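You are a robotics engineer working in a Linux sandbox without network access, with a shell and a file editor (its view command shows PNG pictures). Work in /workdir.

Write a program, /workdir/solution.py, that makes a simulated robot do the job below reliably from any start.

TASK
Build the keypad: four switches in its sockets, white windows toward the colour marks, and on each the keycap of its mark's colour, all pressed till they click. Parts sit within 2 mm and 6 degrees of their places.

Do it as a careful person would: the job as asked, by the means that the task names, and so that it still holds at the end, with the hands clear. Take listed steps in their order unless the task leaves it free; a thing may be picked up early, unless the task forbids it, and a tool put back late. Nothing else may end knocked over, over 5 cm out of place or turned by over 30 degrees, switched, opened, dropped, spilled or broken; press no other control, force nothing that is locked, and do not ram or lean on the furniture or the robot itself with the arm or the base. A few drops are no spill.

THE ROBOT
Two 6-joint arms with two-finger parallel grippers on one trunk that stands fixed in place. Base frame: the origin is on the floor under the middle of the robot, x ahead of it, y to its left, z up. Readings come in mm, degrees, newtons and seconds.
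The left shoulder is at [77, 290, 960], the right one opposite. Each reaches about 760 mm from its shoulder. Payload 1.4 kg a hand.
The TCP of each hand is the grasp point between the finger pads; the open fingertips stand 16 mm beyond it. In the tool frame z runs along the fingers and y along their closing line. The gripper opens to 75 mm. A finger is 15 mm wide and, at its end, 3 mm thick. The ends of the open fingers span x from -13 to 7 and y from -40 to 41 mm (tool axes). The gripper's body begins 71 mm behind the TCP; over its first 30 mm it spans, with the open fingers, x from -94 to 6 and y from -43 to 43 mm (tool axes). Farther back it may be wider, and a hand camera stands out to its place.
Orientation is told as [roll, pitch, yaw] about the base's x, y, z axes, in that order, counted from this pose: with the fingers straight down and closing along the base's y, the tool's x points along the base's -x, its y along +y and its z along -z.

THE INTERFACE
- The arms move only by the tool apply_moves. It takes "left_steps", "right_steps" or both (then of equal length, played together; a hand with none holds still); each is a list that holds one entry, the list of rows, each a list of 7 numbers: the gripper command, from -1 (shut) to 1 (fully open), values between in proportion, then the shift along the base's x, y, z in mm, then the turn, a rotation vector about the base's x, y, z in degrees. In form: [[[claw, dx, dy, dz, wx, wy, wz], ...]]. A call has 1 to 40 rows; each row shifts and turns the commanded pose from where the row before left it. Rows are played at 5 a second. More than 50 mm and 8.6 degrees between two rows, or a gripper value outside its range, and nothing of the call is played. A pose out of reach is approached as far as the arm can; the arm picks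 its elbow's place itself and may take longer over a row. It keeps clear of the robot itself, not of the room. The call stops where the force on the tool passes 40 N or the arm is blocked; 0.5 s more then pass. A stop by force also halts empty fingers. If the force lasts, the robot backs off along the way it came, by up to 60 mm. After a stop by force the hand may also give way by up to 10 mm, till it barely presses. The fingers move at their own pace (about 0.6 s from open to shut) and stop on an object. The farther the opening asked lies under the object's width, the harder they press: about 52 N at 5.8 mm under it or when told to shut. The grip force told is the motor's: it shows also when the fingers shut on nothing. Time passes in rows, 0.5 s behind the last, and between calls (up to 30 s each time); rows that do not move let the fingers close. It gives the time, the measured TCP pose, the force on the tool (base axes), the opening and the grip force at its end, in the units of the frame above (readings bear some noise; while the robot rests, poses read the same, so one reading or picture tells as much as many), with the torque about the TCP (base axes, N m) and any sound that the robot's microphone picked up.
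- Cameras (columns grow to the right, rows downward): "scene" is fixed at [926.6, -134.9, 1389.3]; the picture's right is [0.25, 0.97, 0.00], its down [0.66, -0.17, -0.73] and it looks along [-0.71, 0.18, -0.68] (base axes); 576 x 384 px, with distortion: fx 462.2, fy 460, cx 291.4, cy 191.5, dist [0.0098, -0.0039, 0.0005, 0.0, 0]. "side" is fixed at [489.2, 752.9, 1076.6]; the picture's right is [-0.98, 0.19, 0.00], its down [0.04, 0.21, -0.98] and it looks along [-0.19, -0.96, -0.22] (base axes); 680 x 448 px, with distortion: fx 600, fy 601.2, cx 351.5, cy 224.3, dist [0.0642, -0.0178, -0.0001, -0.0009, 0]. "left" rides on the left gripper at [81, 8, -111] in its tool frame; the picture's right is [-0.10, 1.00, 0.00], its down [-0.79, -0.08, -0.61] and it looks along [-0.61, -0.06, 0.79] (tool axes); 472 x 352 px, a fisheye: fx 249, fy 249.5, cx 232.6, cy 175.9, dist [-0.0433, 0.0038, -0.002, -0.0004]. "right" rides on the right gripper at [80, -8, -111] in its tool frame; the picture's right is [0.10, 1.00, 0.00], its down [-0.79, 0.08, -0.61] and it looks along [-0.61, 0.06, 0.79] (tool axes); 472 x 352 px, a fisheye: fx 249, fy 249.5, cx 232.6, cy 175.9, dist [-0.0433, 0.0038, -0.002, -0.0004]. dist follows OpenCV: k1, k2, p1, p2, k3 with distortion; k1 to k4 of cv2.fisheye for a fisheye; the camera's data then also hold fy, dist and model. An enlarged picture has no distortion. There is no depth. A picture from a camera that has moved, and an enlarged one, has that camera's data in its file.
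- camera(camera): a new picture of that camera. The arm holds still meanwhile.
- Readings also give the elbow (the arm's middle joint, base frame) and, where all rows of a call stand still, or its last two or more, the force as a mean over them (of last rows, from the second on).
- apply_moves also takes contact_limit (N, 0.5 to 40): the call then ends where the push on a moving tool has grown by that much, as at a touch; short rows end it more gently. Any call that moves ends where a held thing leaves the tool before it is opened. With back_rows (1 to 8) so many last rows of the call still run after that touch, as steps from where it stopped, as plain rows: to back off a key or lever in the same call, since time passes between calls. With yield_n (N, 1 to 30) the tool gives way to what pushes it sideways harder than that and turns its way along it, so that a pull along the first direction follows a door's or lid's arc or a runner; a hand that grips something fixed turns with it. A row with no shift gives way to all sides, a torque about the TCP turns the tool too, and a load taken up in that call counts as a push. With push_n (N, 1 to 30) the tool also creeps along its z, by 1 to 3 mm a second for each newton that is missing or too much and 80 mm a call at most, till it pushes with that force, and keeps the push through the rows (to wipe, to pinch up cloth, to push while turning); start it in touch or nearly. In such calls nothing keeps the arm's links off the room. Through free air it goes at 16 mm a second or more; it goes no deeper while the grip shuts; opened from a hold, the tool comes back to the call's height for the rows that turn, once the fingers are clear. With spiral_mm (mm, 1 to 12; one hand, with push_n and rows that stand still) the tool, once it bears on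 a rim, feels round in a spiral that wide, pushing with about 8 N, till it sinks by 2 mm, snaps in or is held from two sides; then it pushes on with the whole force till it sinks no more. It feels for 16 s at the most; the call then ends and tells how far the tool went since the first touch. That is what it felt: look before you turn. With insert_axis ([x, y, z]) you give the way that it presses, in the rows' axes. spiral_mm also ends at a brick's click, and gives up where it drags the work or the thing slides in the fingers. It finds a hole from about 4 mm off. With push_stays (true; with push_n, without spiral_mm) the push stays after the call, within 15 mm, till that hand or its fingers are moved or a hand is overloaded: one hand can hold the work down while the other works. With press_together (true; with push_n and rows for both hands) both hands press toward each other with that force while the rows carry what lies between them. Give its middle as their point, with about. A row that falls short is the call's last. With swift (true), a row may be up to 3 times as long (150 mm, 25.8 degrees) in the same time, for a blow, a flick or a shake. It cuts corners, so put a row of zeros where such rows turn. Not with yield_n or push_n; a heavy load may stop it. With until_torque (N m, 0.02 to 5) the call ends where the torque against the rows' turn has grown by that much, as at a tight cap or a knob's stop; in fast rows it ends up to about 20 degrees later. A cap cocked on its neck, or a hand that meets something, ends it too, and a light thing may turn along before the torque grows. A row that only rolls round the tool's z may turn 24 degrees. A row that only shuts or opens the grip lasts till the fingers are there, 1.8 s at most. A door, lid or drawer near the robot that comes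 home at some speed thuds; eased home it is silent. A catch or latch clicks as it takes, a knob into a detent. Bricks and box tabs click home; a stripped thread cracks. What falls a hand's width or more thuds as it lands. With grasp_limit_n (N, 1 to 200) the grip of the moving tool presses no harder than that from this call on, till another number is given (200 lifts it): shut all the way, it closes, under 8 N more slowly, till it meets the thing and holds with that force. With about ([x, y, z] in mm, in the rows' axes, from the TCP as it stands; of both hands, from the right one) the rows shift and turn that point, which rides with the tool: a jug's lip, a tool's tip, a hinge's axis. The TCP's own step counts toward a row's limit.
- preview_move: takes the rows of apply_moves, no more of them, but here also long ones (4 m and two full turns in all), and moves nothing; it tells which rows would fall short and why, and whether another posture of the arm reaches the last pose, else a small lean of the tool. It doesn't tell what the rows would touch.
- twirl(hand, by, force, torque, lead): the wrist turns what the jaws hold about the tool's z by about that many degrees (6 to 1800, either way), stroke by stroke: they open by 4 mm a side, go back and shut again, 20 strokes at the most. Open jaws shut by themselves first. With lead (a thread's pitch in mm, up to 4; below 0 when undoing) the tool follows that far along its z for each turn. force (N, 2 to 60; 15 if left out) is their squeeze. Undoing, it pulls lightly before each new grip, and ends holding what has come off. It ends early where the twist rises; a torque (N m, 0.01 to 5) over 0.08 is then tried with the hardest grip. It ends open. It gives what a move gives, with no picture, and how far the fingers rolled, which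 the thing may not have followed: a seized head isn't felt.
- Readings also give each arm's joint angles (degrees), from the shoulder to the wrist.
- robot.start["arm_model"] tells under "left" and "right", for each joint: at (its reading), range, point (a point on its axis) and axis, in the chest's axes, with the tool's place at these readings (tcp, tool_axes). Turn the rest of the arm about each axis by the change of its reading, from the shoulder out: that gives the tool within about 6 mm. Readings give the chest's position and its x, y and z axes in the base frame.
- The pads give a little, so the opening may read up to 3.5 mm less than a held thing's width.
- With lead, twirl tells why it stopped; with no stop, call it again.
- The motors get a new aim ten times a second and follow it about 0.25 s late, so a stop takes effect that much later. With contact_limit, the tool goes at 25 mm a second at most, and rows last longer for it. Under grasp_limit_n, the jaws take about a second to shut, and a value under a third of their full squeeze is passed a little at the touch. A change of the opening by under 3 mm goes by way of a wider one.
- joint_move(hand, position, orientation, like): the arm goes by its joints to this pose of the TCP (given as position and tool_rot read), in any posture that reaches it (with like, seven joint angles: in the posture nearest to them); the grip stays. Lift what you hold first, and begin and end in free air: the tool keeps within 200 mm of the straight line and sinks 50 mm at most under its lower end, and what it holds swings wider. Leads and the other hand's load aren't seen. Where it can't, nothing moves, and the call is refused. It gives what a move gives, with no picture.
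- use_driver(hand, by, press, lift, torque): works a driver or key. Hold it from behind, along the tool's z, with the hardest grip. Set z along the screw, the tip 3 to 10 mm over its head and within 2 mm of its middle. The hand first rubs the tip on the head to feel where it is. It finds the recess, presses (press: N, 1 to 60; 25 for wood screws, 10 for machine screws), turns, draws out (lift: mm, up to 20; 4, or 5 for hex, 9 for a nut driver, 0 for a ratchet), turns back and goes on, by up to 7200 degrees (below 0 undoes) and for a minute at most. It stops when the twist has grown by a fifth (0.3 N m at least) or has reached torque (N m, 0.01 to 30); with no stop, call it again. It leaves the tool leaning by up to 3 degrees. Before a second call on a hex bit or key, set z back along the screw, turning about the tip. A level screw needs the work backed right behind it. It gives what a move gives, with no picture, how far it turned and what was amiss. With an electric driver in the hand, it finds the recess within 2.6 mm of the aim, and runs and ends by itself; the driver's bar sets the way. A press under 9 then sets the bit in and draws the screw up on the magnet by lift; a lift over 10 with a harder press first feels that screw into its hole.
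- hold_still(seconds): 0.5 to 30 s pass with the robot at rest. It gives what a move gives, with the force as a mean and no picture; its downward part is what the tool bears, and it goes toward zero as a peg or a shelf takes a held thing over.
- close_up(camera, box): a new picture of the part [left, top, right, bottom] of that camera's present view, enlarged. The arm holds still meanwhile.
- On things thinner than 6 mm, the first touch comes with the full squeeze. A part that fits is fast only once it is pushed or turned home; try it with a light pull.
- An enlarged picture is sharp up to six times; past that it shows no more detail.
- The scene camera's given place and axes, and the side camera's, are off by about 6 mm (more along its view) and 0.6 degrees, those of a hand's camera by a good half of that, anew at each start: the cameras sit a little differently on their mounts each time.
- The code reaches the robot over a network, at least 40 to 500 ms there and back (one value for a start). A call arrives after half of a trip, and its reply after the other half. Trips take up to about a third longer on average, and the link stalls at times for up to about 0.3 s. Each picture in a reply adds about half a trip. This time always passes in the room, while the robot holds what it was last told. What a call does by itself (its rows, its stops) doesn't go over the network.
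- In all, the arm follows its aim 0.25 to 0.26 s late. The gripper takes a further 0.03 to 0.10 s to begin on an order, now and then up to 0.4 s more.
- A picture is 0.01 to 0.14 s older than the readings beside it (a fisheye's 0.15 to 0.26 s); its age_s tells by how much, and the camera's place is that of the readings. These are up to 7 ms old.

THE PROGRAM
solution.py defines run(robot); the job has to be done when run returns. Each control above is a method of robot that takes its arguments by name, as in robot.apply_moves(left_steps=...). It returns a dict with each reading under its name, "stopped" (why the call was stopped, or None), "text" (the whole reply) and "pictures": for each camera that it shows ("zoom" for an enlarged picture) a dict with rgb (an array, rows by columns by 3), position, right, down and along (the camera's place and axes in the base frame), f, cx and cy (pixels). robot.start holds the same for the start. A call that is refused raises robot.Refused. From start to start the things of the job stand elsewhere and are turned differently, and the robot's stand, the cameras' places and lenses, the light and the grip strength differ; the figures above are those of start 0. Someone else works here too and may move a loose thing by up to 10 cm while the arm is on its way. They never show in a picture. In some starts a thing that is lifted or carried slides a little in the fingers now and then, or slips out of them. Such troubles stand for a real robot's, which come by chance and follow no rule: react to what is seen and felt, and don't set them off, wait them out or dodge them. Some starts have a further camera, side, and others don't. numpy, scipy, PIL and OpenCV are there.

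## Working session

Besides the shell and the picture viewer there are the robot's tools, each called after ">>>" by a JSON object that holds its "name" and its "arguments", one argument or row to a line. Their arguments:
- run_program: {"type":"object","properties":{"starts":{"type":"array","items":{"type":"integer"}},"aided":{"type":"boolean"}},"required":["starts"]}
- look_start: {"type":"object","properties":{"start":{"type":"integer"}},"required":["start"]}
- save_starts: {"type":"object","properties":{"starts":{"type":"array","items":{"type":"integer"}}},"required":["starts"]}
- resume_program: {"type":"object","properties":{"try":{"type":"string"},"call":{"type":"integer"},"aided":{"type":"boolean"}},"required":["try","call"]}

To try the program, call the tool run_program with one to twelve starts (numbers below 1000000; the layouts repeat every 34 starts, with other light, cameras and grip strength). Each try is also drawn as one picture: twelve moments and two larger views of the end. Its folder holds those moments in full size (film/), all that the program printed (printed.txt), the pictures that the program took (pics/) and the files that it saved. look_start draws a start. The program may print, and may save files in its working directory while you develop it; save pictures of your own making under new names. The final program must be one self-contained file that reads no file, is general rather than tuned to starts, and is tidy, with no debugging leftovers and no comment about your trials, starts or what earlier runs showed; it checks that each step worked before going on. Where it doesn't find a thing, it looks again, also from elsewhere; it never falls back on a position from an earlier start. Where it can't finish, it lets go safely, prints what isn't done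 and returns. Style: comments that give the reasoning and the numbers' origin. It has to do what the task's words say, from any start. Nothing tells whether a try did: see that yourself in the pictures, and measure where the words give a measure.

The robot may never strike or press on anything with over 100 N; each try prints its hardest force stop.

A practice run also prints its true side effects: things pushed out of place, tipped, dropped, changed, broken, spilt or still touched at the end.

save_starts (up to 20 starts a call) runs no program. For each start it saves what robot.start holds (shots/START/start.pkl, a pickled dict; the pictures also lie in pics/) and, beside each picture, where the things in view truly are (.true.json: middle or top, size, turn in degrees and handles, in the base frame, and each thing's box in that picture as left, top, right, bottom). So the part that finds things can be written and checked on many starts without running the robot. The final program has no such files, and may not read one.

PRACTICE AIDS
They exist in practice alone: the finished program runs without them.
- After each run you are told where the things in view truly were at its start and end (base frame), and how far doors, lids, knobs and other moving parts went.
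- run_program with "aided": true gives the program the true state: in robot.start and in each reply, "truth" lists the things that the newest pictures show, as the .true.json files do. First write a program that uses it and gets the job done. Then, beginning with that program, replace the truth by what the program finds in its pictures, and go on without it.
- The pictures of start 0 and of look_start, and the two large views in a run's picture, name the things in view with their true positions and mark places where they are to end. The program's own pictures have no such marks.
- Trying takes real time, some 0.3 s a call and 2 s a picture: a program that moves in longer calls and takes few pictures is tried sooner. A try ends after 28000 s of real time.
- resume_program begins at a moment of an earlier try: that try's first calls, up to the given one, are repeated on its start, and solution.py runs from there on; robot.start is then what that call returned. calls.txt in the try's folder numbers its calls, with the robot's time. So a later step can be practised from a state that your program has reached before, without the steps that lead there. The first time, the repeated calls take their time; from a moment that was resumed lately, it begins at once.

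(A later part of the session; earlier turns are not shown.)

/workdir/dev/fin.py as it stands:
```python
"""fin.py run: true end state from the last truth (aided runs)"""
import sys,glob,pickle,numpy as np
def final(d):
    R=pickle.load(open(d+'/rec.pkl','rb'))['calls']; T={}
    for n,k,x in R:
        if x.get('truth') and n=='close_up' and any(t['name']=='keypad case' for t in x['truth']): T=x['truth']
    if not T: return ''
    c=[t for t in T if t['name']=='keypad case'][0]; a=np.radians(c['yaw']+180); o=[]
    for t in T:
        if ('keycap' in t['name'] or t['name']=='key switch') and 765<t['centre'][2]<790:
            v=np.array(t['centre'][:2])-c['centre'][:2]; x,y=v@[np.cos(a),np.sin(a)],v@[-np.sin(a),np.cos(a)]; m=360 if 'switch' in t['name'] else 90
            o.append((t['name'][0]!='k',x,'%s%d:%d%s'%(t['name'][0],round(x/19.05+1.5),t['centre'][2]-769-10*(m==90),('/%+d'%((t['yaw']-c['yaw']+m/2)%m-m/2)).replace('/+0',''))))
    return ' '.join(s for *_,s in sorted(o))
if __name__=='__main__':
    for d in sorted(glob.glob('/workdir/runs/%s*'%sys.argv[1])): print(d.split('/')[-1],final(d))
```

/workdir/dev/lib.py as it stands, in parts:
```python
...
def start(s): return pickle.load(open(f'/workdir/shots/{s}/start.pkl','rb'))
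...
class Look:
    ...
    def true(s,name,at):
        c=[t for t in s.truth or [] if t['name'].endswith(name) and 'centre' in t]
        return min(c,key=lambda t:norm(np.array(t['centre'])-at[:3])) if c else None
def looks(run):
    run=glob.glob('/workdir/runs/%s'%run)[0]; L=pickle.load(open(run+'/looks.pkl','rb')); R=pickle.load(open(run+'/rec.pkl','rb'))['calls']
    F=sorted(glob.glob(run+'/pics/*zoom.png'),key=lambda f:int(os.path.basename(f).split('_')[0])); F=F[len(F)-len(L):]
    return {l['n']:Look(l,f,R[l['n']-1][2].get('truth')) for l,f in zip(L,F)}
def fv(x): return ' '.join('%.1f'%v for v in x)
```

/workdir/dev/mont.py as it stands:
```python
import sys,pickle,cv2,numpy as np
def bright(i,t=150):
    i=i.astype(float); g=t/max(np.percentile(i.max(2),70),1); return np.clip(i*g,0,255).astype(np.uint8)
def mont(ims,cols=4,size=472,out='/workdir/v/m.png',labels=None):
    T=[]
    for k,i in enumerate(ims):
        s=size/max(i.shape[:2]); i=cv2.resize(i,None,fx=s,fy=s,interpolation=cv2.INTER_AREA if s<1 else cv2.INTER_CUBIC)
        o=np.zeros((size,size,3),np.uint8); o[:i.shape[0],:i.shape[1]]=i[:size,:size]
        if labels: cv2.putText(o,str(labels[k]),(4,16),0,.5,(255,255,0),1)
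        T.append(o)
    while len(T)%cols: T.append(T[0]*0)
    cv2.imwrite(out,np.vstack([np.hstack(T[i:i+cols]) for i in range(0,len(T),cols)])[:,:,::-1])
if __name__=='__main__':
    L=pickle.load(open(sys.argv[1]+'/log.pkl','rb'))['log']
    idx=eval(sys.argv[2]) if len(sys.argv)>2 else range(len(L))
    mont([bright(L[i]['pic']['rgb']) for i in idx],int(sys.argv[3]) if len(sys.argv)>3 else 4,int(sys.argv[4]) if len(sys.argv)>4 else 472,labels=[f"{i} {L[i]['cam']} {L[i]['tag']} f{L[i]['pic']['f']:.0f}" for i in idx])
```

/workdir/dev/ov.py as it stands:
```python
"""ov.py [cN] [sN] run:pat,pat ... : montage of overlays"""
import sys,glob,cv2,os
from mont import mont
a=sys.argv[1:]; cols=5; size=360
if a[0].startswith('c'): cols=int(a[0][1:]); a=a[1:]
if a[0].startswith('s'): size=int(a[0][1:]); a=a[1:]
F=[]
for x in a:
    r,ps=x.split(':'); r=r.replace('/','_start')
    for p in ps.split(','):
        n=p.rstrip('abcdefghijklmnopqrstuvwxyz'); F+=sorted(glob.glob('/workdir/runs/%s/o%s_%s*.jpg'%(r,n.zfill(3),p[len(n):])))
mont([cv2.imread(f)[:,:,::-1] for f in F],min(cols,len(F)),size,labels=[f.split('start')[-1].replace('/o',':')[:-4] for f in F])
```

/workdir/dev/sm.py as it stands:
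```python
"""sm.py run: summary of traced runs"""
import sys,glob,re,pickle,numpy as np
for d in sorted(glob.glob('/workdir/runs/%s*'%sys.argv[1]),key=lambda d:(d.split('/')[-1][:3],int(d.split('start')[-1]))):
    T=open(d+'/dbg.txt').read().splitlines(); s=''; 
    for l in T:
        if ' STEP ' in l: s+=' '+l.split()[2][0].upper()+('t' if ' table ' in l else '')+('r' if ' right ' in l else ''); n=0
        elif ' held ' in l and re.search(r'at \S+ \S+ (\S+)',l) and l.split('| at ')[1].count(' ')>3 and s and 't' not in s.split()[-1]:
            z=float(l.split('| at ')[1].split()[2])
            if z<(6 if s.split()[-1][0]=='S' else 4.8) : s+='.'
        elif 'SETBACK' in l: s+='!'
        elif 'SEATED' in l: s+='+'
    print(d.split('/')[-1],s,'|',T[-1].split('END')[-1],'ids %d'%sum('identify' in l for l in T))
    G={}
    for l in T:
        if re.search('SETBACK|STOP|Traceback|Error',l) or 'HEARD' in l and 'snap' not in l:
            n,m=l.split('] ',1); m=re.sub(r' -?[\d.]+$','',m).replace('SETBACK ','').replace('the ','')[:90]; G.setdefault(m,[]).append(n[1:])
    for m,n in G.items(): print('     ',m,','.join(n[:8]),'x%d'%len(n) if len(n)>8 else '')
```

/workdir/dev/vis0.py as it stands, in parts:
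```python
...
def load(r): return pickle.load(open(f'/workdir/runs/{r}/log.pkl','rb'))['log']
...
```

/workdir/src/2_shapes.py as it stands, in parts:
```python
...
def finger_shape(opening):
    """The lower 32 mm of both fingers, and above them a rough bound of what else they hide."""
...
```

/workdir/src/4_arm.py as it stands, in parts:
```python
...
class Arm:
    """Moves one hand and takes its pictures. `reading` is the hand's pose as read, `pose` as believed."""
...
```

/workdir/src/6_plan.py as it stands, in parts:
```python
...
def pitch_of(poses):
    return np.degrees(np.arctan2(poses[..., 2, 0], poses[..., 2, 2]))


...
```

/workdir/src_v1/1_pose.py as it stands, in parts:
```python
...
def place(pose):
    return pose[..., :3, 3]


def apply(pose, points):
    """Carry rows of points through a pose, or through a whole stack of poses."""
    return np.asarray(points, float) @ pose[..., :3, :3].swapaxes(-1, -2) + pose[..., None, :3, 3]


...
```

```bash
cd /workdir/dev; python3 sm.py 021; python3 fin.py 021; grep -h -E "pop" ../runs/021_*/dbg.txt | head -20; echo; grep -E "STEP|SETBACK|grip" ../runs/021_start17/dbg.txt | head -60
```

```text
021_start0  Sr..+ S..+ Sr.+ St Sr.+ G.+ Br..+ R..+ Yr.+ |  [] cpu 64 real 622 ids 12
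021_start2  S.+ S.+ St S.+ St St S..+ R.+ B.+ Y.+ G.+ |  [] cpu 65 real 622 ids 11
021_start4  Sr.......! Sr.+ St Sr..+ S! S! S! S.+ St! St St Sr.+ Rr.+ Yt Yr.+ Gt Gr.+ Bt Br..+ |  [] cpu 111 real 1097 ids 23
      switch does not go in 108 
      switch has shifted in fingers too far to be seated 230,255,280 
      switch is not where it was 331 
021_start7  S.+ S+ S+ S.+ Y.+ B.+ R.+ Gr.+ |  [] cpu 94 real 570 ids 21
021_start17  Sr...+ Sr! Sr! Sr! Sr! Sr..+ Sr..+ Str Sr.+ Gr.+ Br.+ Rr! Rr! Rr! Rr! Rr! Rr! Rr! Rr! Rr! Rr! Rr! Rr! Rr! Rr! |  ['yellow keycap', 'red keycap'] cpu 136 real 709 ids 36
      switch is not where it was 104,118 
      fingers do not get round switch 169 
      switch has shifted in fingers too far to be seated 183 
      right arm fell short of where it was sent 408,410,412,414,416,418,420,422 x14
021_start0 k0:0 k1:0 k2:0 k3:0 y0:0 b1:0/+1 r2:0 g3:0/-2
021_start17 k0:0 k1:0 k2:0 k3:0 b1:2/+2 g3:0
021_start2 k0:0/+1 k1:0/+1 k2:0 k3:0/+1 y0:0 b1:0 r2:0 g3:0/+1
021_start4 k0:0/-1 k1:0 k2:0/-1 k3:0 y0:0 b1:0/-1 r2:0/-1 g3:0/-2
021_start7 k0:0 k1:0 k2:0 k3:0 y0:0/-1 b1:0/+1 r2:0 g3:0

[59] STEP switch (346 7 751.3 h-146 t1) right pitch 34>35 key3 (552 13 760.8 h-109 t0) cost 4.7 t76
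[70]  grip 14.6
[100] STEP switch (405 -27 751.9 h130 t0) right pitch 40>40 key2 (558 32 760.9 h-108 t0) cost 6.2 t203
[104] SETBACK the switch is not where it was 0.16
[114] STEP switch (413 -38 744.9 h129 t0) right pitch 40>40 key2 (558 32 760.9 h-108 t0) cost 6.2 t224
[118] SETBACK the switch is not where it was 0.42
[149] STEP switch (462 8 750.3 h130 t31) right pitch 9>40 key2 (558 32 760.9 h-108 t0) cost 5.1 t303
[169] SETBACK the fingers do not get round the switch 0.91
[169] STEP switch (462 7 750.6 h130 t31) right pitch 9>40 key2 (558 32 760.9 h-108 t0) cost 6.1 t388
[178]  grip 14.3
[183] SETBACK the switch has shifted in the fingers too far to be seated 0.68
[184]  grip 14.3
[196] STEP switch (500 20 752.0 h-179 t0) right pitch 45>45 key1 (566 50 759.4 h-108 t0) cost 7.8 t435
[211]  grip 14.6
[235] STEP switch (457 48 751.1 h157 t1) right pitch 40>40 key2 (559 31 760.5 h-108 t0) cost 8.7 t491
[246]  grip 14.6
[269] STEP switch (504 -59 750.9 h111 t0) right pitch 5>5 table (440 20 751.3 h-60 t0) cost 15.9 t577
[278]  grip 14.6
[293] STEP switch (441 19 754.2 h-60 t0) right pitch 45>45 key0 (571 69 761.2 h-108 t0) cost 9.8 t622
[305]  grip 14.6
[329] STEP green keycap (426 83 743.8 h75 t0) right pitch 35>35 key3 (553 13 767.7 h162 t0) cost 5.1 t677
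[343]  grip 16.8
[368] STEP blue keycap (270 -67 743.7 h22 t0) right pitch 45>45 key1 (565 50 767.2 h-18 t0) cost 7.8 t771
[377]  grip 16.8
[404] STEP red keycap (311 -44 745.1 h-10 t0) right pitch 40>40 key2 (560 31 768.0 h72 t0) cost 8.7 t824
[408] SETBACK the right arm fell short of where it was sent 0.91
[408] STEP red keycap (311 -44 745.1 h-10 t0) right pitch 40>40 key2 (560 31 768.0 h72 t0) cost 8.7 t861
[410] SETBACK the right arm fell short of where it was sent 0.91
[410] STEP red keycap (311 -44 745.1 h-10 t0) right pitch 40>40 key2 (560 31 768.0 h72 t0) cost 8.7 t864
[412] SETBACK the right arm fell short of where it was sent 0.91
[412] STEP red keycap (311 -44 745.1 h-10 t0) right pitch 40>40 key2 (560 31 768.0 h72 t0) cost 8.7 t867
[414] SETBACK the right arm fell short of where it was sent 0.91
[414] STEP red keycap (311 -44 745.1 h-10 t0) right pitch 40>40 key2 (560 31 768.0 h72 t0) cost 8.7 t869
[416] SETBACK the right arm fell short of where it was sent 0.91
[416] STEP red keycap (311 -44 745.1 h-10 t0) right pitch 40>40 key2 (560 31 768.0 h72 t0) cost 8.7 t872
[418] SETBACK the right arm fell short of where it was sent 0.91
[418] STEP red keycap (311 -44 745.1 h-10 t0) right pitch 40>40 key2 (560 31 768.0 h72 t0) cost 8.7 t875
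[420] SETBACK the right arm fell short of where it was sent 0.91
[420] STEP red keycap (311 -44 745.1 h-10 t0) right pitch 40>40 key2 (560 31 768.0 h72 t0) cost 8.7 t877
[422] SETBACK the right arm fell short of where it was sent 0.91
[422] STEP red keycap (311 -44 745.1 h-10 t0) right pitch 40>40 key2 (560 31 768.0 h72 t0) cost 8.7 t880
[424] SETBACK the right arm fell short of where it was sent 0.91
[424] STEP red keycap (311 -44 745.1 h-10 t0) right pitch 40>40 key2 (560 31 768.0 h72 t0) cost 8.7 t883
[426] SETBACK the right arm fell short of where it was sent 0.91
[426] STEP red keycap (311 -44 745.1 h-10 t0) right pitch 40>40 key2 (560 31 768.0 h72 t0) cost 8.7 t885
[428] SETBACK the right arm fell short of where it was sent 0.91
[428] STEP red keycap (311 -44 745.1 h-10 t0) right pitch 40>40 key2 (560 31 768.0 h72 t0) cost 8.7 t888
[430] SETBACK the right arm fell short of where it was sent 0.91
[430] STEP red keycap (311 -44 745.1 h-10 t0) right pitch 40>40 key2 (560 31 768.0 h72 t0) cost 8.7 t891
[432] SETBACK the right arm fell short of where it was sent 0.91
[432] STEP red keycap (311 -44 745.1 h-10 t0) right pitch 40>40 key2 (560 31 768.0 h72 t0) cost 8.7 t893
[434] SETBACK the right arm fell short of where it was sent 0.91
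```

```bash
cd /workdir/dev; grep -v -E "identify" ../runs/021_start4/dbg.txt | head -150 | cut -c1-130
```

```text
[6] spot_case (454 50 768.0 h66 t0)
[7] case left 0.97 8.4 -9.2 -15.4 1.6 4.8 -4.1
[11] fingertips left 0.95 0.7 0.4 2.7 0.1 0.1 -0.2
[12] case left 1.00 19.3 5.6 7.4 0.4 -0.5 -0.3
[16] case left 0.99 -1.7 -0.3 -0.1 0.4 0.4 -0.1
[20] case left 0.96 1.0 -0.1 0.2 -0.7 0.5 -0.0
[26] fingertips right 0.84 1.5 -4.5 -8.9 0.4 -0.1 -0.2
[27] case right 0.98 -26.1 -1.2 0.3 -1.5 2.8 2.4
[31] fingertips right 0.95 1.5 -4.3 -9.0 0.4 -0.1 -0.3
[32] case right 0.85 0.4 -1.7 -0.0 -0.1 0.3 -0.3
[36] case right 1.00 -0.1 -0.8 1.0 -0.6 -0.7 0.3
[67] STEP switch (432 116 753.2 h88 t1) right pitch 24>25 key0 (506 3 763.5 h68 t0) cost 3.1 t85
[73]  part 0.95 -1.1 2.6 0.0 0.8 0.5 -0.2 | miss -0.4 1.8 -29.7
[75]  part 0.86 0.8 -1.1 -0.1 -0.1 0.1 -0.2 | miss 0.9 0.0 -14.2
[77]  part 0.72 -0.4 0.5 -0.0 0.1 0.0 0.1 | miss 0.8 0.2 -0.7
[78]  grip 14.3
[80]  held 0.78 0.4 0.0 1.4 5.1 0.3 -4.1 | at  F-2
[83] case right 0.89 -0.1 -0.3 -0.7 -0.0 0.3 -0.3
[83]  held 0.86 -0.0 0.0 0.0 0.2 -0.1 0.1 | at 0.4 -0.7 29.4 -0.1 -0.5 0.7 F1
[85]  held 0.88 -0.0 0.0 0.1 0.2 -0.1 0.1 | at -0.0 -1.5 15.6 0.1 -0.2 0.3 F1
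[87]  held 0.78 0.1 0.0 -0.0 0.2 -0.2 0.1 | at 0.5 -1.0 10.6 0.2 -0.0 0.1 F1
[89]  held 0.87 0.0 0.0 -0.1 0.0 0.0 0.1 | at 2.9 -1.1 4.8 -0.2 -0.3 0.3 F7
[92]  held 0.80 0.1 -0.0 -0.0 -0.2 -0.4 0.0 | at -0.2 0.2 3.9 -0.3 -0.3 0.2 F7
[95]  held 0.80 0.0 -0.0 -0.1 -0.1 0.1 0.0 | at -0.5 0.1 3.9 -0.4 -0.2 0.2 F8
[98]  held 0.75 0.0 -0.0 -0.0 -0.2 -0.1 0.0 | at -0.5 -0.4 3.9 -0.2 0.2 -0.2 F7
[101]  held 0.78 0.0 0.0 -0.1 0.3 0.1 0.0 | at -0.7 -0.1 3.9 -0.0 0.3 -0.1 F6
[104]  held 0.84 0.1 -0.0 -0.0 -0.2 -0.2 0.1 | at -0.3 0.1 3.8 -0.1 -0.0 -0.1 F7
[107]  held 0.82 0.0 0.0 0.0 0.2 -0.0 0.1 | at -0.3 0.1 3.8 -0.1 -0.2 -0.0 F9
[108] SETBACK the switch does not go in 0.82
[109]  grip 14.3
[112]  held 0.89 -0.1 0.0 -0.1 0.2 0.4 0.0 | at  F1
[122]  part 0.97 -0.1 1.3 0.4 -0.2 -0.3 0.7 | miss 0.6 0.3 -24.3
[122] STEP switch (460 81 753.5 h31 t0) right pitch 25>25 key1 (513 22 761.3 h68 t0) cost 2.8 t263
[126]  part 0.98 1.0 -1.4 -0.5 -0.1 -0.0 -0.4 | miss 1.1 -1.8 -31.7
[128]  part 0.94 0.0 -0.3 -0.1 0.0 0.1 0.0 | miss -0.4 -0.3 -14.5
[130]  part 0.83 -0.0 0.3 -0.1 0.1 -0.1 0.0 | miss -0.1 0.4 -1.0
[131]  grip 14.6
[133]  held 0.72 0.3 0.1 -0.1 -1.2 1.0 1.4 | at  F-2
[136] case right 0.88 1.2 -1.0 1.7 0.1 0.1 -0.1
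[136]  held 0.86 0.1 -0.0 0.1 0.1 -1.0 0.1 | at 1.3 0.6 24.8 -0.3 -1.2 0.2 F1
[138]  held 0.80 -0.0 -0.0 -0.0 -0.4 -0.0 -0.3 | at 0.4 0.5 17.5 -0.1 -0.7 -0.2 F0
[140]  held 0.82 0.0 -0.0 -0.1 -0.2 -0.1 -0.3 | at -0.1 -1.1 8.9 0.0 0.2 -0.3 F1
[142]  held 0.80 0.0 0.0 0.0 -0.0 -0.1 -0.1 | at 0.1 -0.2 1.4 -0.0 -0.2 -0.3 F4
[149] case right 0.92 0.1 1.0 0.1 0.3 0.1 0.0
[149]  seat switch open 0.98 -0.1 -0.3 1.3 -0.6 0.0 0.2 right p25
[153] HEARD snap
[154]  push F2 drift 1.0 steps 2
[154] SEATED switch Fmax 9
[154] STEP switch (630 146 755.3 h-29 t0) left pitch 30>30 table (460 80 753.3 h-0 t0) cost 11.8 t166
[160]  part 0.98 -1.0 5.2 -2.5 0.4 0.3 0.1 | miss -3.6 7.1 -33.0
[162]  part 0.90 -0.4 3.0 -0.7 0.0 0.0 0.4 | miss 0.2 1.8 -13.1
[164]  part 0.87 -0.1 -0.7 0.1 -0.1 -0.2 -0.1 | miss 0.5 -0.0 0.6
[165]  grip 14.6
[167]  held 0.86 -0.2 0.0 0.3 -1.1 -0.2 0.8 | at  F-1
[170]  held 0.89 0.0 0.0 -0.0 0.1 0.3 0.0 | at -0.2 0.4 31.7 0.2 0.1 0.1 F1
[180]  part 0.93 1.2 -0.0 2.2 -0.1 -0.1 0.4 | miss 1.7 -0.8 -22.4
[180] STEP switch (462 80 755.5 h0 t0) right pitch 30>30 key2 (521 40 762.9 h68 t0) cost 3.5 t330
[186]  part 0.97 0.4 -0.5 -2.2 -0.0 -0.1 -0.2 | miss 0.4 -0.7 -31.3
[188]  part 0.86 -0.2 -0.0 0.2 -0.0 0.0 0.0 | miss 1.1 0.1 -13.7
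[190]  part 0.78 -0.1 0.4 -0.1 -0.0 -0.2 0.0 | miss 0.5 0.4 -0.9
[191]  grip 14.6
[193]  held 0.80 0.3 0.1 0.2 -1.0 -0.2 1.0 | at  F-1
[196] case right 0.88 1.0 -1.5 0.3 -0.4 -0.3 -0.2
[196]  held 0.82 -0.1 0.0 -0.1 0.5 -0.1 0.4 | at 1.3 1.1 27.8 0.6 -0.3 0.6 F0
[198]  held 0.76 0.1 -0.0 0.1 -0.7 -0.1 -0.5 | at -0.6 1.1 16.2 0.1 -0.4 -0.3 F0
[200]  held 0.83 0.0 -0.0 -0.0 -0.2 0.1 -0.2 | at 0.7 -0.2 10.0 0.0 -0.3 -0.5 F-0
[202]  held 0.78 0.0 0.0 -0.0 -0.1 0.1 -0.0 | at 1.4 -1.7 4.4 -0.2 0.2 -0.2 F5
[205]  held 0.76 0.0 0.0 0.0 0.0 -0.2 0.1 | at 0.2 -0.3 1.8 -0.1 -0.2 -0.1 F3
[212] case right 0.96 -0.2 1.2 0.9 0.1 0.2 0.2
[212]  seat switch open 0.98 -0.3 -0.0 1.6 -0.3 0.1 -0.4 right p25
[216] HEARD snap
[217]  push F4 drift 1.2 steps 2
[217] SEATED switch Fmax 12
[217] STEP switch (584 -7 756.3 h-170 t0) left pitch 40>40 key0 (506 4 763.4 h68 t0) cost 12.7 t385
[223]  part 0.95 0.4 3.8 -3.8 0.3 0.4 -0.0 | miss -0.5 4.1 -35.0
[225]  part 0.85 0.4 1.5 0.1 0.0 -0.2 0.3 | miss 0.5 1.8 -14.4
[227]  part 0.82 0.1 -0.2 -0.4 -0.0 -0.3 -0.1 | miss 0.2 0.3 -0.1
[228]  grip 14.6
[230]  held 0.83 1.1 -0.0 0.5 1.2 -0.1 -1.1 | at  F-2
[230] SETBACK the switch has shifted in the fingers too far to be seated 0.82
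[231]  grip 14.6
[234]  held 0.91 0.0 0.0 -0.0 0.2 -0.0 0.2 | at  F1
[244]  part 0.93 -0.2 -1.7 0.6 0.1 -0.5 -0.3 | miss 2.7 -2.1 -23.9
[244] STEP switch (582 -3 753.7 h120 t0) left pitch 40>40 key0 (506 4 763.4 h68 t0) cost 12.1 t512
[248]  part 0.95 -0.3 -0.7 0.2 -0.0 -0.0 -0.0 | miss -0.4 -1.4 -30.1
[250]  part 0.89 -0.4 -0.1 -0.7 -0.1 -0.0 0.1 | miss -1.4 0.8 -17.6
[252]  part 0.82 0.1 0.5 -0.2 -0.1 0.0 -0.1 | miss -1.4 0.5 0.3
[253]  grip 14.6
[255]  held 0.86 0.2 0.0 0.1 1.5 -0.9 -1.2 | at  F-0
[255] SETBACK the switch has shifted in the fingers too far to be seated 0.84
[256]  grip 14.6
[259]  held 0.92 -0.0 -0.1 -0.1 -0.2 0.3 -0.1 | at  F0
[269]  part 0.94 0.9 -0.3 0.9 0.1 -0.5 0.0 | miss 1.9 -0.7 -23.7
[269] STEP switch (582 -1 754.0 h135 t0) left pitch 40>40 key0 (506 4 763.4 h68 t0) cost 12.2 t555
[273]  part 0.97 0.0 0.4 -0.6 0.1 0.1 0.2 | miss -1.7 0.5 -32.7
[275]  part 0.89 -0.6 -0.3 -0.1 -0.0 -0.1 -0.1 | miss 0.6 -0.8 -13.9
[277]  part 0.85 0.1 1.3 0.0 -0.2 -0.1 0.0 | miss -0.9 0.6 -0.2
[278]  grip 14.6
[280]  held 0.84 0.4 0.0 -0.1 1.2 -0.4 -1.3 | at  F-2
[280] SETBACK the switch has shifted in the fingers too far to be seated 0.83
[281]  grip 14.6
[284]  held 0.86 -0.0 -0.1 -0.1 -0.1 0.1 -0.0 | at  F1
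[295]  part 0.97 1.2 -0.1 0.7 0.1 -0.3 0.5 | miss 2.8 -1.6 -22.8
[295] STEP switch (585 -2 753.8 h151 t0) left pitch 40>40 key0 (506 4 763.4 h68 t0) cost 12.2 t599
[299]  part 0.96 -0.8 -1.4 -0.5 0.1 0.1 -0.2 | miss -1.7 -0.7 -30.4
[301]  part 0.87 -0.7 0.5 0.3 -0.0 -0.0 0.0 | miss -0.4 -0.1 -15.2
[303]  part 0.84 -0.2 -0.1 -0.1 -0.1 -0.2 0.1 | miss 0.1 -0.4 -0.6
[304]  grip 14.6
[306]  held 0.81 0.4 0.0 -0.1 -0.9 -0.3 1.2 | at  F-2
[309] case left 0.90 4.5 -1.4 0.2 -0.2 -0.6 -0.1
[309]  held 0.78 -0.1 -0.1 -0.1 -0.1 0.4 0.0 | at -1.3 4.2 27.1 0.8 -0.3 0.0 F1
[311]  held 0.78 0.1 0.0 -0.1 0.2 0.1 0.0 | at -0.0 1.3 16.1 0.5 -0.3 0.2 F0
[313]  held 0.90 -0.0 0.0 -0.0 0.1 0.1 0.1 | at 0.1 -0.3 8.7 -0.2 0.0 -0.2 F0
[315]  held 0.85 0.0 0.0 -0.0 -0.2 0.0 -0.1 | at 0.0 -0.2 2.3 -0.1 0.1 -0.3 F2
[322] case left 0.96 -2.7 -1.2 0.6 -0.1 0.2 -0.2
[322]  seat switch open 0.93 0.3 -0.1 1.3 -0.2 0.0 0.3 left p20
[326] HEARD snap
[327]  push F2 drift 0.7 steps 2
[327] SEATED switch Fmax 5
[327] STEP switch (605 184 752.4 h-71 t1) left pitch 26>25 table (460 80 753.8 h-15 t0) cost 13.0 t662
[331] SETBACK the switch is not where it was 0.11
[339] STEP switch (567 146 750.1 h-69 t32) left pitch 22>-10 table (440 120 753.8 h-0 t0) cost 11.7 t679
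[343]  part 0.89 -3.0 -0.4 2.0 2.7 0.6 1.1 | miss -2.1 -0.3 -27.4
[345]  part 0.89 -0.3 -0.3 0.1 0.8 -1.1 0.2 | miss -1.2 0.4 -14.3
[347]  part 0.74 -0.4 -0.0 0.1 0.9 -2.1 0.0 | miss -0.7 0.1 -0.5
[348]  grip 14.3
[350]  held 0.83 1.4 -0.4 -0.6 3.3 1.1 -0.5 | at  F-1
[353]  held 0.93 -0.4 0.2 -0.1 1.5 3.5 1.0 | at -0.1 -0.4 31.9 -0.3 3.8 0.5 F0
[363]  part 0.85 -4.2 0.9 -1.9 2.4 -31.6 0.8 | miss -3.4 0.8 -28.3
[363] STEP switch (437 120 751.9 h0 t32) left pitch 27>-5 table (460 100 753.8 h30 t0) cost 11.6 t742
[367]  part 0.92 1.0 -1.5 3.7 -2.1 -3.2 -0.7 | miss 0.8 -2.5 -27.5
[369]  part 0.84 -0.0 -0.6 -0.2 -0.1 3.4 0.1 | miss 1.4 -1.2 -13.3
[371]  part 0.84 -0.2 0.5 -0.8 0.1 0.1 0.1 | miss -1.1 1.3 -0.4
[372]  grip 14.6
[374]  held 0.87 1.1 0.0 0.7 2.0 -1.0 0.1 | at  F-2
[377]  held 0.95 -0.0 -0.0 -0.0 0.2 -0.4 0.1 | at -0.4 -0.9 30.9 -0.1 -0.3 0.3 F1
[388]  part 0.85 -1.2 -1.0 0.0 -0.4 -0.2 -0.1 | miss -0.2 -0.4 -22.8
[388] STEP switch (458 99 753.8 h30 t0) right pitch 35>35 key3 (528 56 763.6 h68 t0) cost 4.7 t464
[394]  part 0.96 2.6 0.3 0.1 0.1 -0.1 0.1 | miss 2.9 0.3 -28.7
[396]  part 0.87 0.5 -0.6 0.2 -0.1 -0.0 -0.1 | miss 1.3 -1.6 -13.8
[398]  part 0.87 0.7 -0.7 0.0 -0.0 -0.0 -0.1 | miss 1.4 -1.2 -0.1
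[401]  part 0.82 0.5 -0.2 -0.2 -0.0 -0.1 -0.1 | miss 1.2 -0.6 -0.2
[402]  grip 14.6
[404]  held 0.68 1.4 0.1 0.3 2.9 -0.2 -2.0 | at  F-1
[407] case right 0.85 0.2 1.0 0.2 -0.0 -0.4 0.3
[407]  held 0.90 -0.0 -0.0 -0.0 0.2 -0.4 -0.1 | at -1.9 -0.4 25.4 0.4 -0.3 -0.4 F1
[409]  held 0.86 -0.0 -0.0 -0.0 0.0 -0.0 0.0 | at -0.2 -1.3 17.2 0.4 -0.3 -0.1 F1
[411]  held 0.84 0.1 -0.0 0.0 -0.4 0.3 -0.2 | at -1.3 -0.1 6.4 0.1 0.5 -0.3 F-1
[413]  held 0.84 0.0 -0.0 -0.0 -0.0 -0.0 0.1 | at 0.9 -0.3 2.6 -0.1 0.2 -0.1 F3
[422] case left 1.00 0.2 -1.0 -0.6 0.3 0.3 -0.2
```

```bash
cd /workdir/dev; cat rc.py lib.py | head -80; python3 rc.py 021_start17 403 411 | cut -c1-420
```

```text
"""rc.py run a b : list of calls"""
import sys,glob,pickle,numpy as np
np.set_printoptions(precision=1,suppress=True,linewidth=170)
R=pickle.load(open(glob.glob('/workdir/runs/%s*'%sys.argv[1])[0]+'/rec.pkl','rb'))
last={}
for i,(n,k,r) in enumerate(R['calls'],1):
    if n=='apply_moves':
        h='left' if 'left_steps' in k else 'right'; rows=np.array(k[h+'_steps'][0]); p=np.r_[r[h+'_position'],r[h+'_tool_rot']]
        if int(sys.argv[2])<=i<=int(sys.argv[3]): print(i,h[0],len(rows),'claw %.2f'%rows[-1,0],rows[:,1:4].sum(0),'->',(p-last.get(h,p))[:3],p,'F',np.array(r[h+'_ft_force']),'op',r[h+'_opening'],r.get('heard') or '',r['stopped'] or '')
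        last[h]=p
import glob,pickle,sys
for _f in sorted(glob.glob('/workdir/src/[0-9]*.py')): exec(compile(open(_f).read(),_f,'exec'))
np.set_printoptions(precision=2,suppress=True,linewidth=170)
from mont import mont,bright
lay=pickle.load(open('/workdir/dev/lay.pkl','rb'))
def start(s): return pickle.load(open(f'/workdir/shots/{s}/start.pkl','rb'))
def draw(p,items,k=1.,others=()):
    im=np.clip(p.image*[170,125,110],0,255).astype(np.uint8); im=cv2.resize(im,None,fx=k,fy=k,interpolation=cv2.INTER_CUBIC)
    for i,(solids,pose) in enumerate(items):
        oth=[q for j,(a,b) in enumerate(items) if j!=i for q in placed(a,b)]+list(others)
        P,N,F=p.outline(solids,pose,oth)
        if not len(P): continue
        uv=p.project(P); off,w=p.edges(uv,N,F,2)
        for u,r,ww in zip(uv,off,w): cv2.circle(im,tuple(np.round((u+.5)*k-.5).astype(int)),int(k>1.5),(0,255,255) if abs(r)<1.2 and ww>.15 else (255,0,255),-1)
    return im
import json,os,time
KINDS={k.name:k for k in [SWITCH]+list(CAPS.values())}
class Look:
    def __init__(s,d,f,truth): s.__dict__.update(d); s.f=f; s.truth=truth
    @property
    def pic(s):
        d=json.load(open(s.f[:-4]+'.json')); d['rgb']=cv2.imread(s.f)[:,:,::-1]
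        return Picture(d,s.pose@s.mount,placed(finger_shape(s.opening),s.pose),s.tint)
    def bench(s):
        c=Calibration(); c.state[-2]=s.table+18; b=Bench(c); b.case=s.case; b.marks=list(HUES); b.case_solids=case_shape(HUES)
        b.seated=[Part(KINDS[n],p) for n,p in s.seated]; b.loose=[Part(KINDS[n],p) for n,p in s.loose]; return b
    def true(s,name,at):
        c=[t for t in s.truth or [] if t['name'].endswith(name) and 'centre' in t]
        return min(c,key=lambda t:norm(np.array(t['centre'])-at[:3])) if c else None
def looks(run):
    run=glob.glob('/workdir/runs/%s'%run)[0]; L=pickle.load(open(run+'/looks.pkl','rb')); R=pickle.load(open(run+'/rec.pkl','rb'))['calls']
    F=sorted(glob.glob(run+'/pics/*zoom.png'),key=lambda f:int(os.path.basename(f).split('_')[0])); F=F[len(F)-len(L):]
    return {l['n']:Look(l,f,R[l['n']-1][2].get('truth')) for l,f in zip(L,F)}
def fv(x): return ' '.join('%.1f'%v for v in x)
403 l 2 claw -1.00 [ 0.  0. -3.] -> [-0.4  0.2 -1.3] [566.6  46.5 801.8  -1.9 -26.3 -17. ] F [ 0.  -0.6 11.9] op 0.0 snap 
404 l 6 claw -1.00 [ 0.  0. 30.] -> [ 0.2 -0.5 19.1] [566.8  46.  820.9  -1.8 -26.1 -17.1] F [ 0.3 -0.1 -0.9] op 0.0  
405 l 24 claw -1.00 [-270.9  273.8  150. ] -> [-270.4  276.3  152.4] [296.4 322.3 973.3  -0.2  -1.1   0.7] F [3.9 0.2 1.5] op 0.0  
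406 l 4 claw -1.00 [-0.5 -2.5 -2.4] -> [-1.2 -3.  -1.5] [295.2 319.3 971.8  -0.7  -0.7   0.6] F [-0.7  0.2  1. ] op 0.0  
407 r 26 claw -0.33 [  12.8  280.  -159.6] -> [  11.9  258.7 -146.6] [305.4 -59.9 825.4  -0.9 -36.9 -10.6] F [-1.4 -4.4  2.3] op 24.9  
408 r 10 claw -0.33 [  0.8  21.3 -29.5] -> [ 0.   0.1 -0.1] [305.4 -59.8 825.3  -0.9 -36.9 -10.6] F [-1.6 -2.  -0.3] op 24.9  
409 r 5 claw -0.33 [  0.9  21.2 -12.9] -> [0.1 0.  0.1] [305.5 -59.8 825.4  -0.9 -36.9 -10.6] F [-1.1 -1.5  0.9] op 24.9  
410 r 10 claw -0.33 [  0.7  21.2 -29.5] -> [0. 0. 0.] [305.5 -59.8 825.4  -0.8 -36.9 -10.6] F [-0.2 -1.6  1.1] op 24.9  
411 r 5 claw -0.33 [  0.8  21.2 -13. ] -> [0.  0.1 0. ] [305.5 -59.7 825.4  -0.8 -36.9 -10.6] F [-2.2 -2.2  0.2] op 24.9  
```

```bash
cd /workdir/dev; sed -n '/^\[100\]/,/^\[196\]/p' ../runs/021_start17/dbg.txt | cut -c1-130
```

```text
[100]  push F4 drift 1.2 steps 3
[100] SEATED switch Fmax 7
[100] STEP switch (405 -27 751.9 h130 t0) right pitch 40>40 key2 (558 32 760.9 h-108 t0) cost 6.2 t203
[104] identify switch 405.1 -27.5 False 0.16 merit 0.00
[104] SETBACK the switch is not where it was 0.16
[109] identify switch 532.0 4.0 (544 5 772.3 h-110 t1) 0.59 merit 0.55
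[110] identify switch 588.0 -214.0 False 0.29 merit 0.00
[111] identify switch 540.0 34.0 False 0.10 merit 0.00
[112] identify switch 542.0 -166.0 False 0.45 merit 0.00
[113] identify switch 488.0 -174.0 False 0.21 merit 0.00
[114] identify switch 500.0 -60.0 (504 -59 750.9 h111 t0) 0.96 merit 1.53
[114] STEP switch (413 -38 744.9 h129 t0) right pitch 40>40 key2 (558 32 760.9 h-108 t0) cost 6.2 t224
[118] identify switch 412.5 -37.6 False 0.42 merit 0.00
[118] SETBACK the switch is not where it was 0.42
[123] identify switch 580.0 -224.0 False 0.39 merit 0.00
[124] identify switch 642.0 -162.0 False 0.27 merit 0.00
[125] identify switch 540.0 34.0 False 0.06 merit 0.00
[126] identify switch 454.0 -208.0 False 0.09 merit 0.00
[127] identify switch 482.0 -180.0 False 0.23 merit 0.00
[128] identify switch 578.0 -114.0 False 0.25 merit 0.00
[129] identify switch 542.0 -166.0 (541 -173 745.9 h-127 t142) 0.59 merit 1.01
[130] identify switch 466.0 -196.0 False 0.28 merit 0.00
[137] identify switch 360.0 -106.0 False 0.32 merit 0.00
[138] identify switch 530.0 -2.0 False 0.05 merit 0.00
[143] identify switch 460.0 6.0 (463 6 750.3 h-133 t37) 0.75 merit 1.11
[144] identify switch 212.0 -60.0 False 0.29 merit 0.00
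[145] identify switch 140.0 -58.0 False 0.04 merit 0.00
[149] identify switch 463.3 6.4 (462 8 750.3 h130 t31) 0.98 merit 1.35
[149] EXAMINE switch (463 6 750.3 h-133 t37) (462 8 750.3 h130 t31)
[149] STEP switch (462 8 750.3 h130 t31) right pitch 9>40 key2 (558 32 760.9 h-108 t0) cost 5.1 t303
[155]  part 0.95 -0.1 -0.7 0.5 0.1 0.6 0.5 | miss -0.3 -1.2 -30.1
[157]  part 0.93 1.2 -1.5 -0.2 -0.2 -0.5 -0.3 | miss 1.2 -0.8 -13.7
[159]  part 0.89 0.6 -0.2 -0.1 -0.3 -0.4 -0.1 | miss 2.3 0.4 -0.2
[162]  part 0.92 -0.5 0.4 0.4 0.3 0.0 0.2 | miss -0.2 0.0 2.0
[165]  part 0.91 -0.6 0.8 -0.5 -0.4 0.2 -0.1 | miss -1.8 -1.0 -2.6
[168]  part 0.91 -0.2 0.2 0.2 0.3 -0.1 0.1 | miss -0.3 1.6 1.8
[169] SETBACK the fingers do not get round the switch 0.91
[169] STEP switch (462 7 750.6 h130 t31) right pitch 9>40 key2 (558 32 760.9 h-108 t0) cost 6.1 t388
[173]  part 0.93 0.6 -0.7 0.1 0.3 0.7 0.0 | miss -0.1 -0.3 -30.2
[175]  part 0.93 -0.1 -0.3 -0.3 -0.2 -0.5 -0.0 | miss 1.2 -0.0 -14.5
[177]  part 0.91 0.4 -0.6 -0.2 -0.2 -0.2 -0.1 | miss -0.2 -0.7 -0.8
[178]  grip 14.3
[180]  held 0.75 1.0 -0.0 0.8 -6.2 -1.0 5.0 | at  F-1
[183] case right 0.94 1.1 0.2 0.2 -0.0 0.3 -0.1
[183]  held 0.68 0.0 0.1 0.1 -0.3 -0.4 -0.2 | at 0.8 -2.6 23.6 0.2 0.2 -0.3 F-1
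[183] SETBACK the switch has shifted in the fingers too far to be seated 0.68
[184]  grip 14.3
[187]  held 0.60 -0.1 -0.1 -0.1 -0.0 0.5 0.3 | at  F-0
[196]  part 0.82 -0.9 -0.1 2.9 0.1 0.2 0.5 | miss 1.2 1.2 -26.6
```

```bash
cd /workdir/dev; cat > t.py <<'E'
from lib import *
R=pickle.load(open('/workdir/runs/021_start17/rec.pkl','rb'))
print(R.keys())
C=R['calls']
for i in (407,408):
    r=C[i-1][2]; print({k:v for k,v in r.items() if k not in('truth','pictures','text') and not k.startswith('left')}); print(r.get('text','')[:900])
s=start(17); print(s['arm_model']['right']['range'], s['chest position'])
for i in (99,103,104,114,118,149,196):
    r=C[i-1][2]
    if r.get('truth'): print(i,[(t['centre'],t.get('yaw'),t.get('tilt')) for t in r['truth'] if t['name']=='key switch'])
E
python3 t.py; grep -n "fell short\|short" /workdir/runs/021_start17/calls.txt | head -3; sed -n 405,409p /workdir/runs/021_start17/calls.txt | cut -c1-300; python3 ov.py c3 s330 021/17:104,118,149
```

```text
dict_keys(['start', 'calls'])
{'stopped': None, 'clock': 860.4, 'right_position': [305.4, -59.9, 825.4], 'right_tool_rot': [-0.9, -36.9, -10.6], 'right_ft_force': [-1.4, -4.4, 2.3], 'right_ft_torque': [-0.03, 0.04, -0.02], 'right_opening': 24.9, 'right_gripper_force': 0.0, 'right_joint angles': [54.4, 16.4, 0.0, 126.0, 20.9, 123.4, 60.2], 'right_elbow': [115.1, -222.9, 1212.9], 'right hand out of reach, approached as far as the arm can': "row 24 (row 24: the arm would meet the robot's body; short by 11.0 mm and 2.0 degrees)", "right joints allow a turn about the tool's z of": [50.0, -190.0], 'chest position': [0.1, 0.1, 960.0], 'chest axes': [[1.0, 0.0, 0.0], [0.0, 1.0, 0.0], [0.0, 0.0, 1.0]]}
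clock: 860.4
left_position: [295.1, 319.3, 971.7]
left_tool_rot: [-0.7, -0.7, 0.6]
left_ft_force: [-0.1, 0.6, -0.9]
left_ft_torque: [0.03, -0.04, -0.02]
left_opening: 0.0
left_gripper_force: 41.9
left_joint angles: [-4.4, 1.1, 0.0, 105.3, 73.0, 89.3, -3.9]
left_elbow: [84.8, 301.9, 1224.1]
right_position: [305.4, -59.9, 825.4]
right_tool_rot: [-0.9, -36.9, -10.6]
right_ft_force: [-1.4, -4.4, 2.3]
right_ft_torque: [-0.03, 0.04, -0.02]
right_opening: 24.9
right_gripper_force: 0.0
right_joint angles: [54.4, 16.4, 0.0, 126.0, 20.9, 123.4, 60.2]
right_elbow: [115.1, -222.9, 1212.9]
right hand out of reach, approached as far as the arm can: row 24 (row 24: the arm would meet the robot's body; short by 11.0 mm and 2.0 degrees)
right joints allow a turn about the tool's z of: [50.0, -190.0]
chest position: [0.1, 0.1, 960.0]
chest axes: [[1.0, 0.0, 0.0], [0.0, 1.0, 0.0], [0.0, 0.0, 1.0]]
{'stopped': None, 'clock': 861.4, 'right_position': [305.4, -59.8, 825.3], 'right_tool_rot': [-0.9, -36.9, -10.6], 'right_ft_force': [-1.6, -2.0, -0.3], 'right_ft_torque': [0.02, 0.03, -0.01], 'right_opening': 24.9, 'right_gripper_force': 0.1, 'right_joint angles': [54.4, 16.4, 0.0, 126.0, 20.9, 123.4, 60.2], 'right_elbow': [115.1, -222.9, 1212.9], 'right hand out of reach, approached as far as the arm can': "row 1 (row 1: the arm would meet the robot's body; short by 5.0 mm and 1.0 degrees)", "right joints allow a turn about the tool's z of": [50.0, -190.0], 'chest position': [0.1, 0.1, 960.0], 'chest axes': [[1.0, 0.0, 0.0], [0.0, 1.0, 0.0], [0.0, 0.0, 1.0]]}
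clock: 861.4
left_position: [295.1, 319.3, 971.7]
left_tool_rot: [-0.7, -0.7, 0.6]
left_ft_force: [-1.2, 0.3, 0.0]
left_ft_torque: [0.03, -0.01, -0.04]
left_opening: 0.0
left_gripper_force: 42.0
left_joint angles: [-4.4, 1.1, 0.0, 105.3, 73.0, 89.3, -3.9]
left_elbow: [84.8, 301.9, 1224.1]
right_position: [305.4, -59.8, 825.3]
right_tool_rot: [-0.9, -36.9, -10.6]
right_ft_force: [-1.6, -2.0, -0.3]
right_ft_torque: [0.02, 0.03, -0.01]
right_opening: 24.9
right_gripper_force: 0.1
right_joint angles: [54.4, 16.4, 0.0, 126.0, 20.9, 123.4, 60.2]
right_elbow: [115.1, -222.9, 1212.9]
right hand out of reach, approached as far as the arm can: row 1 (row 1: the arm would meet the robot's body; short by 5.0 mm and 1.0 degrees)
right joints allow a turn about the tool's z of: [50.0, -190.0]
chest position: [0.1, 0.1, 960.0]
chest axes: [[1.0, 0.0, 0.0], [0.0, 1.0, 0.0], [0.0, 0.0, 1.0]]
[[-148.0, 173.0], [-88.0, 118.0], [0.0, 0.0], [2.0, 175.0], [-88.0, 88.0], [2.0, 178.0], [-118.0, 118.0]] [0.1, 0.1, 960.0]
99 [([413.0, -27.0, 759.0], -50.0, 0), ([509.0, -58.0, 759.0], -69.0, 0), ([559.0, 12.0, 769.0], 72.0, 0), ([464.0, 49.0, 759.0], -22.0, 0)]
103 [([469.0, 7.0, 758.0], -49.0, 31), ([509.0, -58.0, 759.0], -69.0, 0), ([559.0, 12.0, 769.0], 72.0, 0), ([464.0, 49.0, 759.0], -22.0, 0)]
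104 [([469.0, 7.0, 758.0], -49.0, 31), ([509.0, -58.0, 759.0], -69.0, 0), ([559.0, 12.0, 769.0], 72.0, 0), ([464.0, 49.0, 759.0], -22.0, 0)]
114 [([469.0, 7.0, 758.0], -49.0, 31), ([509.0, -58.0, 759.0], -69.0, 0), ([559.0, 12.0, 769.0], 72.0, 0), ([464.0, 49.0, 759.0], -22.0, 0)]
118 [([469.0, 7.0, 758.0], -49.0, 31), ([509.0, -58.0, 759.0], -69.0, 0), ([559.0, 12.0, 769.0], 72.0, 0), ([464.0, 49.0, 759.0], -22.0, 0)]
149 [([469.0, 7.0, 758.0], -49.0, 31), ([509.0, -58.0, 759.0], -69.0, 0), ([559.0, 12.0, 769.0], 72.0, 0), ([464.0, 49.0, 759.0], -22.0, 0)]
196 [([506.0, 21.0, 759.0], 1.0, 0), ([509.0, -58.0, 759.0], -69.0, 0), ([559.0, 12.0, 769.0], 72.0, 0), ([464.0, 49.0, 759.0], -22.0, 0)]
405 853.2 s apply_moves
406 854.8 s apply_moves
407 860.4 s apply_moves
408 861.4 s apply_moves
409 863.0 s apply_moves
```

```bash
cd /workdir/dev; cat > t.py <<'E'
from lib import *
L=looks('021_start4')
C=Arm.CORNERS
for n in (80,83,87,89,92,95,98,101,104,107):
    l=L[n]; h=inv(l.case)@l.pose
    tips=np.vstack([s.points for s in finger_shape(l.opening)[0::3]])
    P=apply(h,tips); i=P[:,2].argmin()
    t=l.true('key switch',np.array([486,8,773]))
    print(n,'lowest %.1f'%apply(h,C)[:,2].min(),'model tips',fv(P[i]),'pitch %.0f'%pitch_of(h),'roll %.1f'%np.degrees(np.arcsin(h[2,1])),'hold',fv(place(l.hold)),t['centre'],t['yaw'],t['tilt'])
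E
python3 t.py; python3 ov.py c3 s420 021/4:80,92,107
```

```text
80 lowest 17.8 model tips 44.5 114.9 17.9 pitch 25 roll -0.1 hold -4.1 0.0 -0.3 [563.0, 1.0, 759.0] 10.0 0
83 lowest 26.2 model tips -30.1 1.5 26.3 pitch 25 roll -6.3 hold -3.7 0.0 1.1 [486.0, 8.0, 798.0] -110.0 1
87 lowest 7.8 model tips -29.4 1.4 7.9 pitch 25 roll -6.6 hold -3.7 0.1 1.2 [486.0, 8.0, 779.0] -111.0 1
89 lowest 1.0 model tips -28.1 1.6 1.1 pitch 25 roll -6.8 hold -3.6 0.1 1.2 [487.0, 11.0, 774.0] -111.0 0
92 lowest 0.9 model tips -30.4 1.1 0.9 pitch 25 roll -6.9 hold -3.6 0.1 1.1 [484.0, 9.0, 772.0] -111.0 0
95 lowest 1.1 model tips -30.4 2.9 1.2 pitch 25 roll -6.9 hold -3.5 0.1 1.1 [484.0, 8.0, 772.0] -111.0 0
98 lowest 1.3 model tips -31.1 1.0 1.4 pitch 24 roll -6.5 hold -3.5 0.0 1.0 [485.0, 8.0, 772.0] -111.0 1
101 lowest 1.5 model tips -30.7 3.3 1.6 pitch 24 roll -6.5 hold -3.5 0.0 0.9 [484.0, 8.0, 772.0] -111.0 1
104 lowest 1.7 model tips -30.6 2.3 1.8 pitch 24 roll -6.4 hold -3.4 0.0 0.9 [484.0, 8.0, 772.0] -111.0 1
107 lowest 0.9 model tips -31.4 1.8 1.0 pitch 24 roll -6.6 hold -3.4 0.0 0.9 [484.0, 8.0, 772.0] -111.0 1
```

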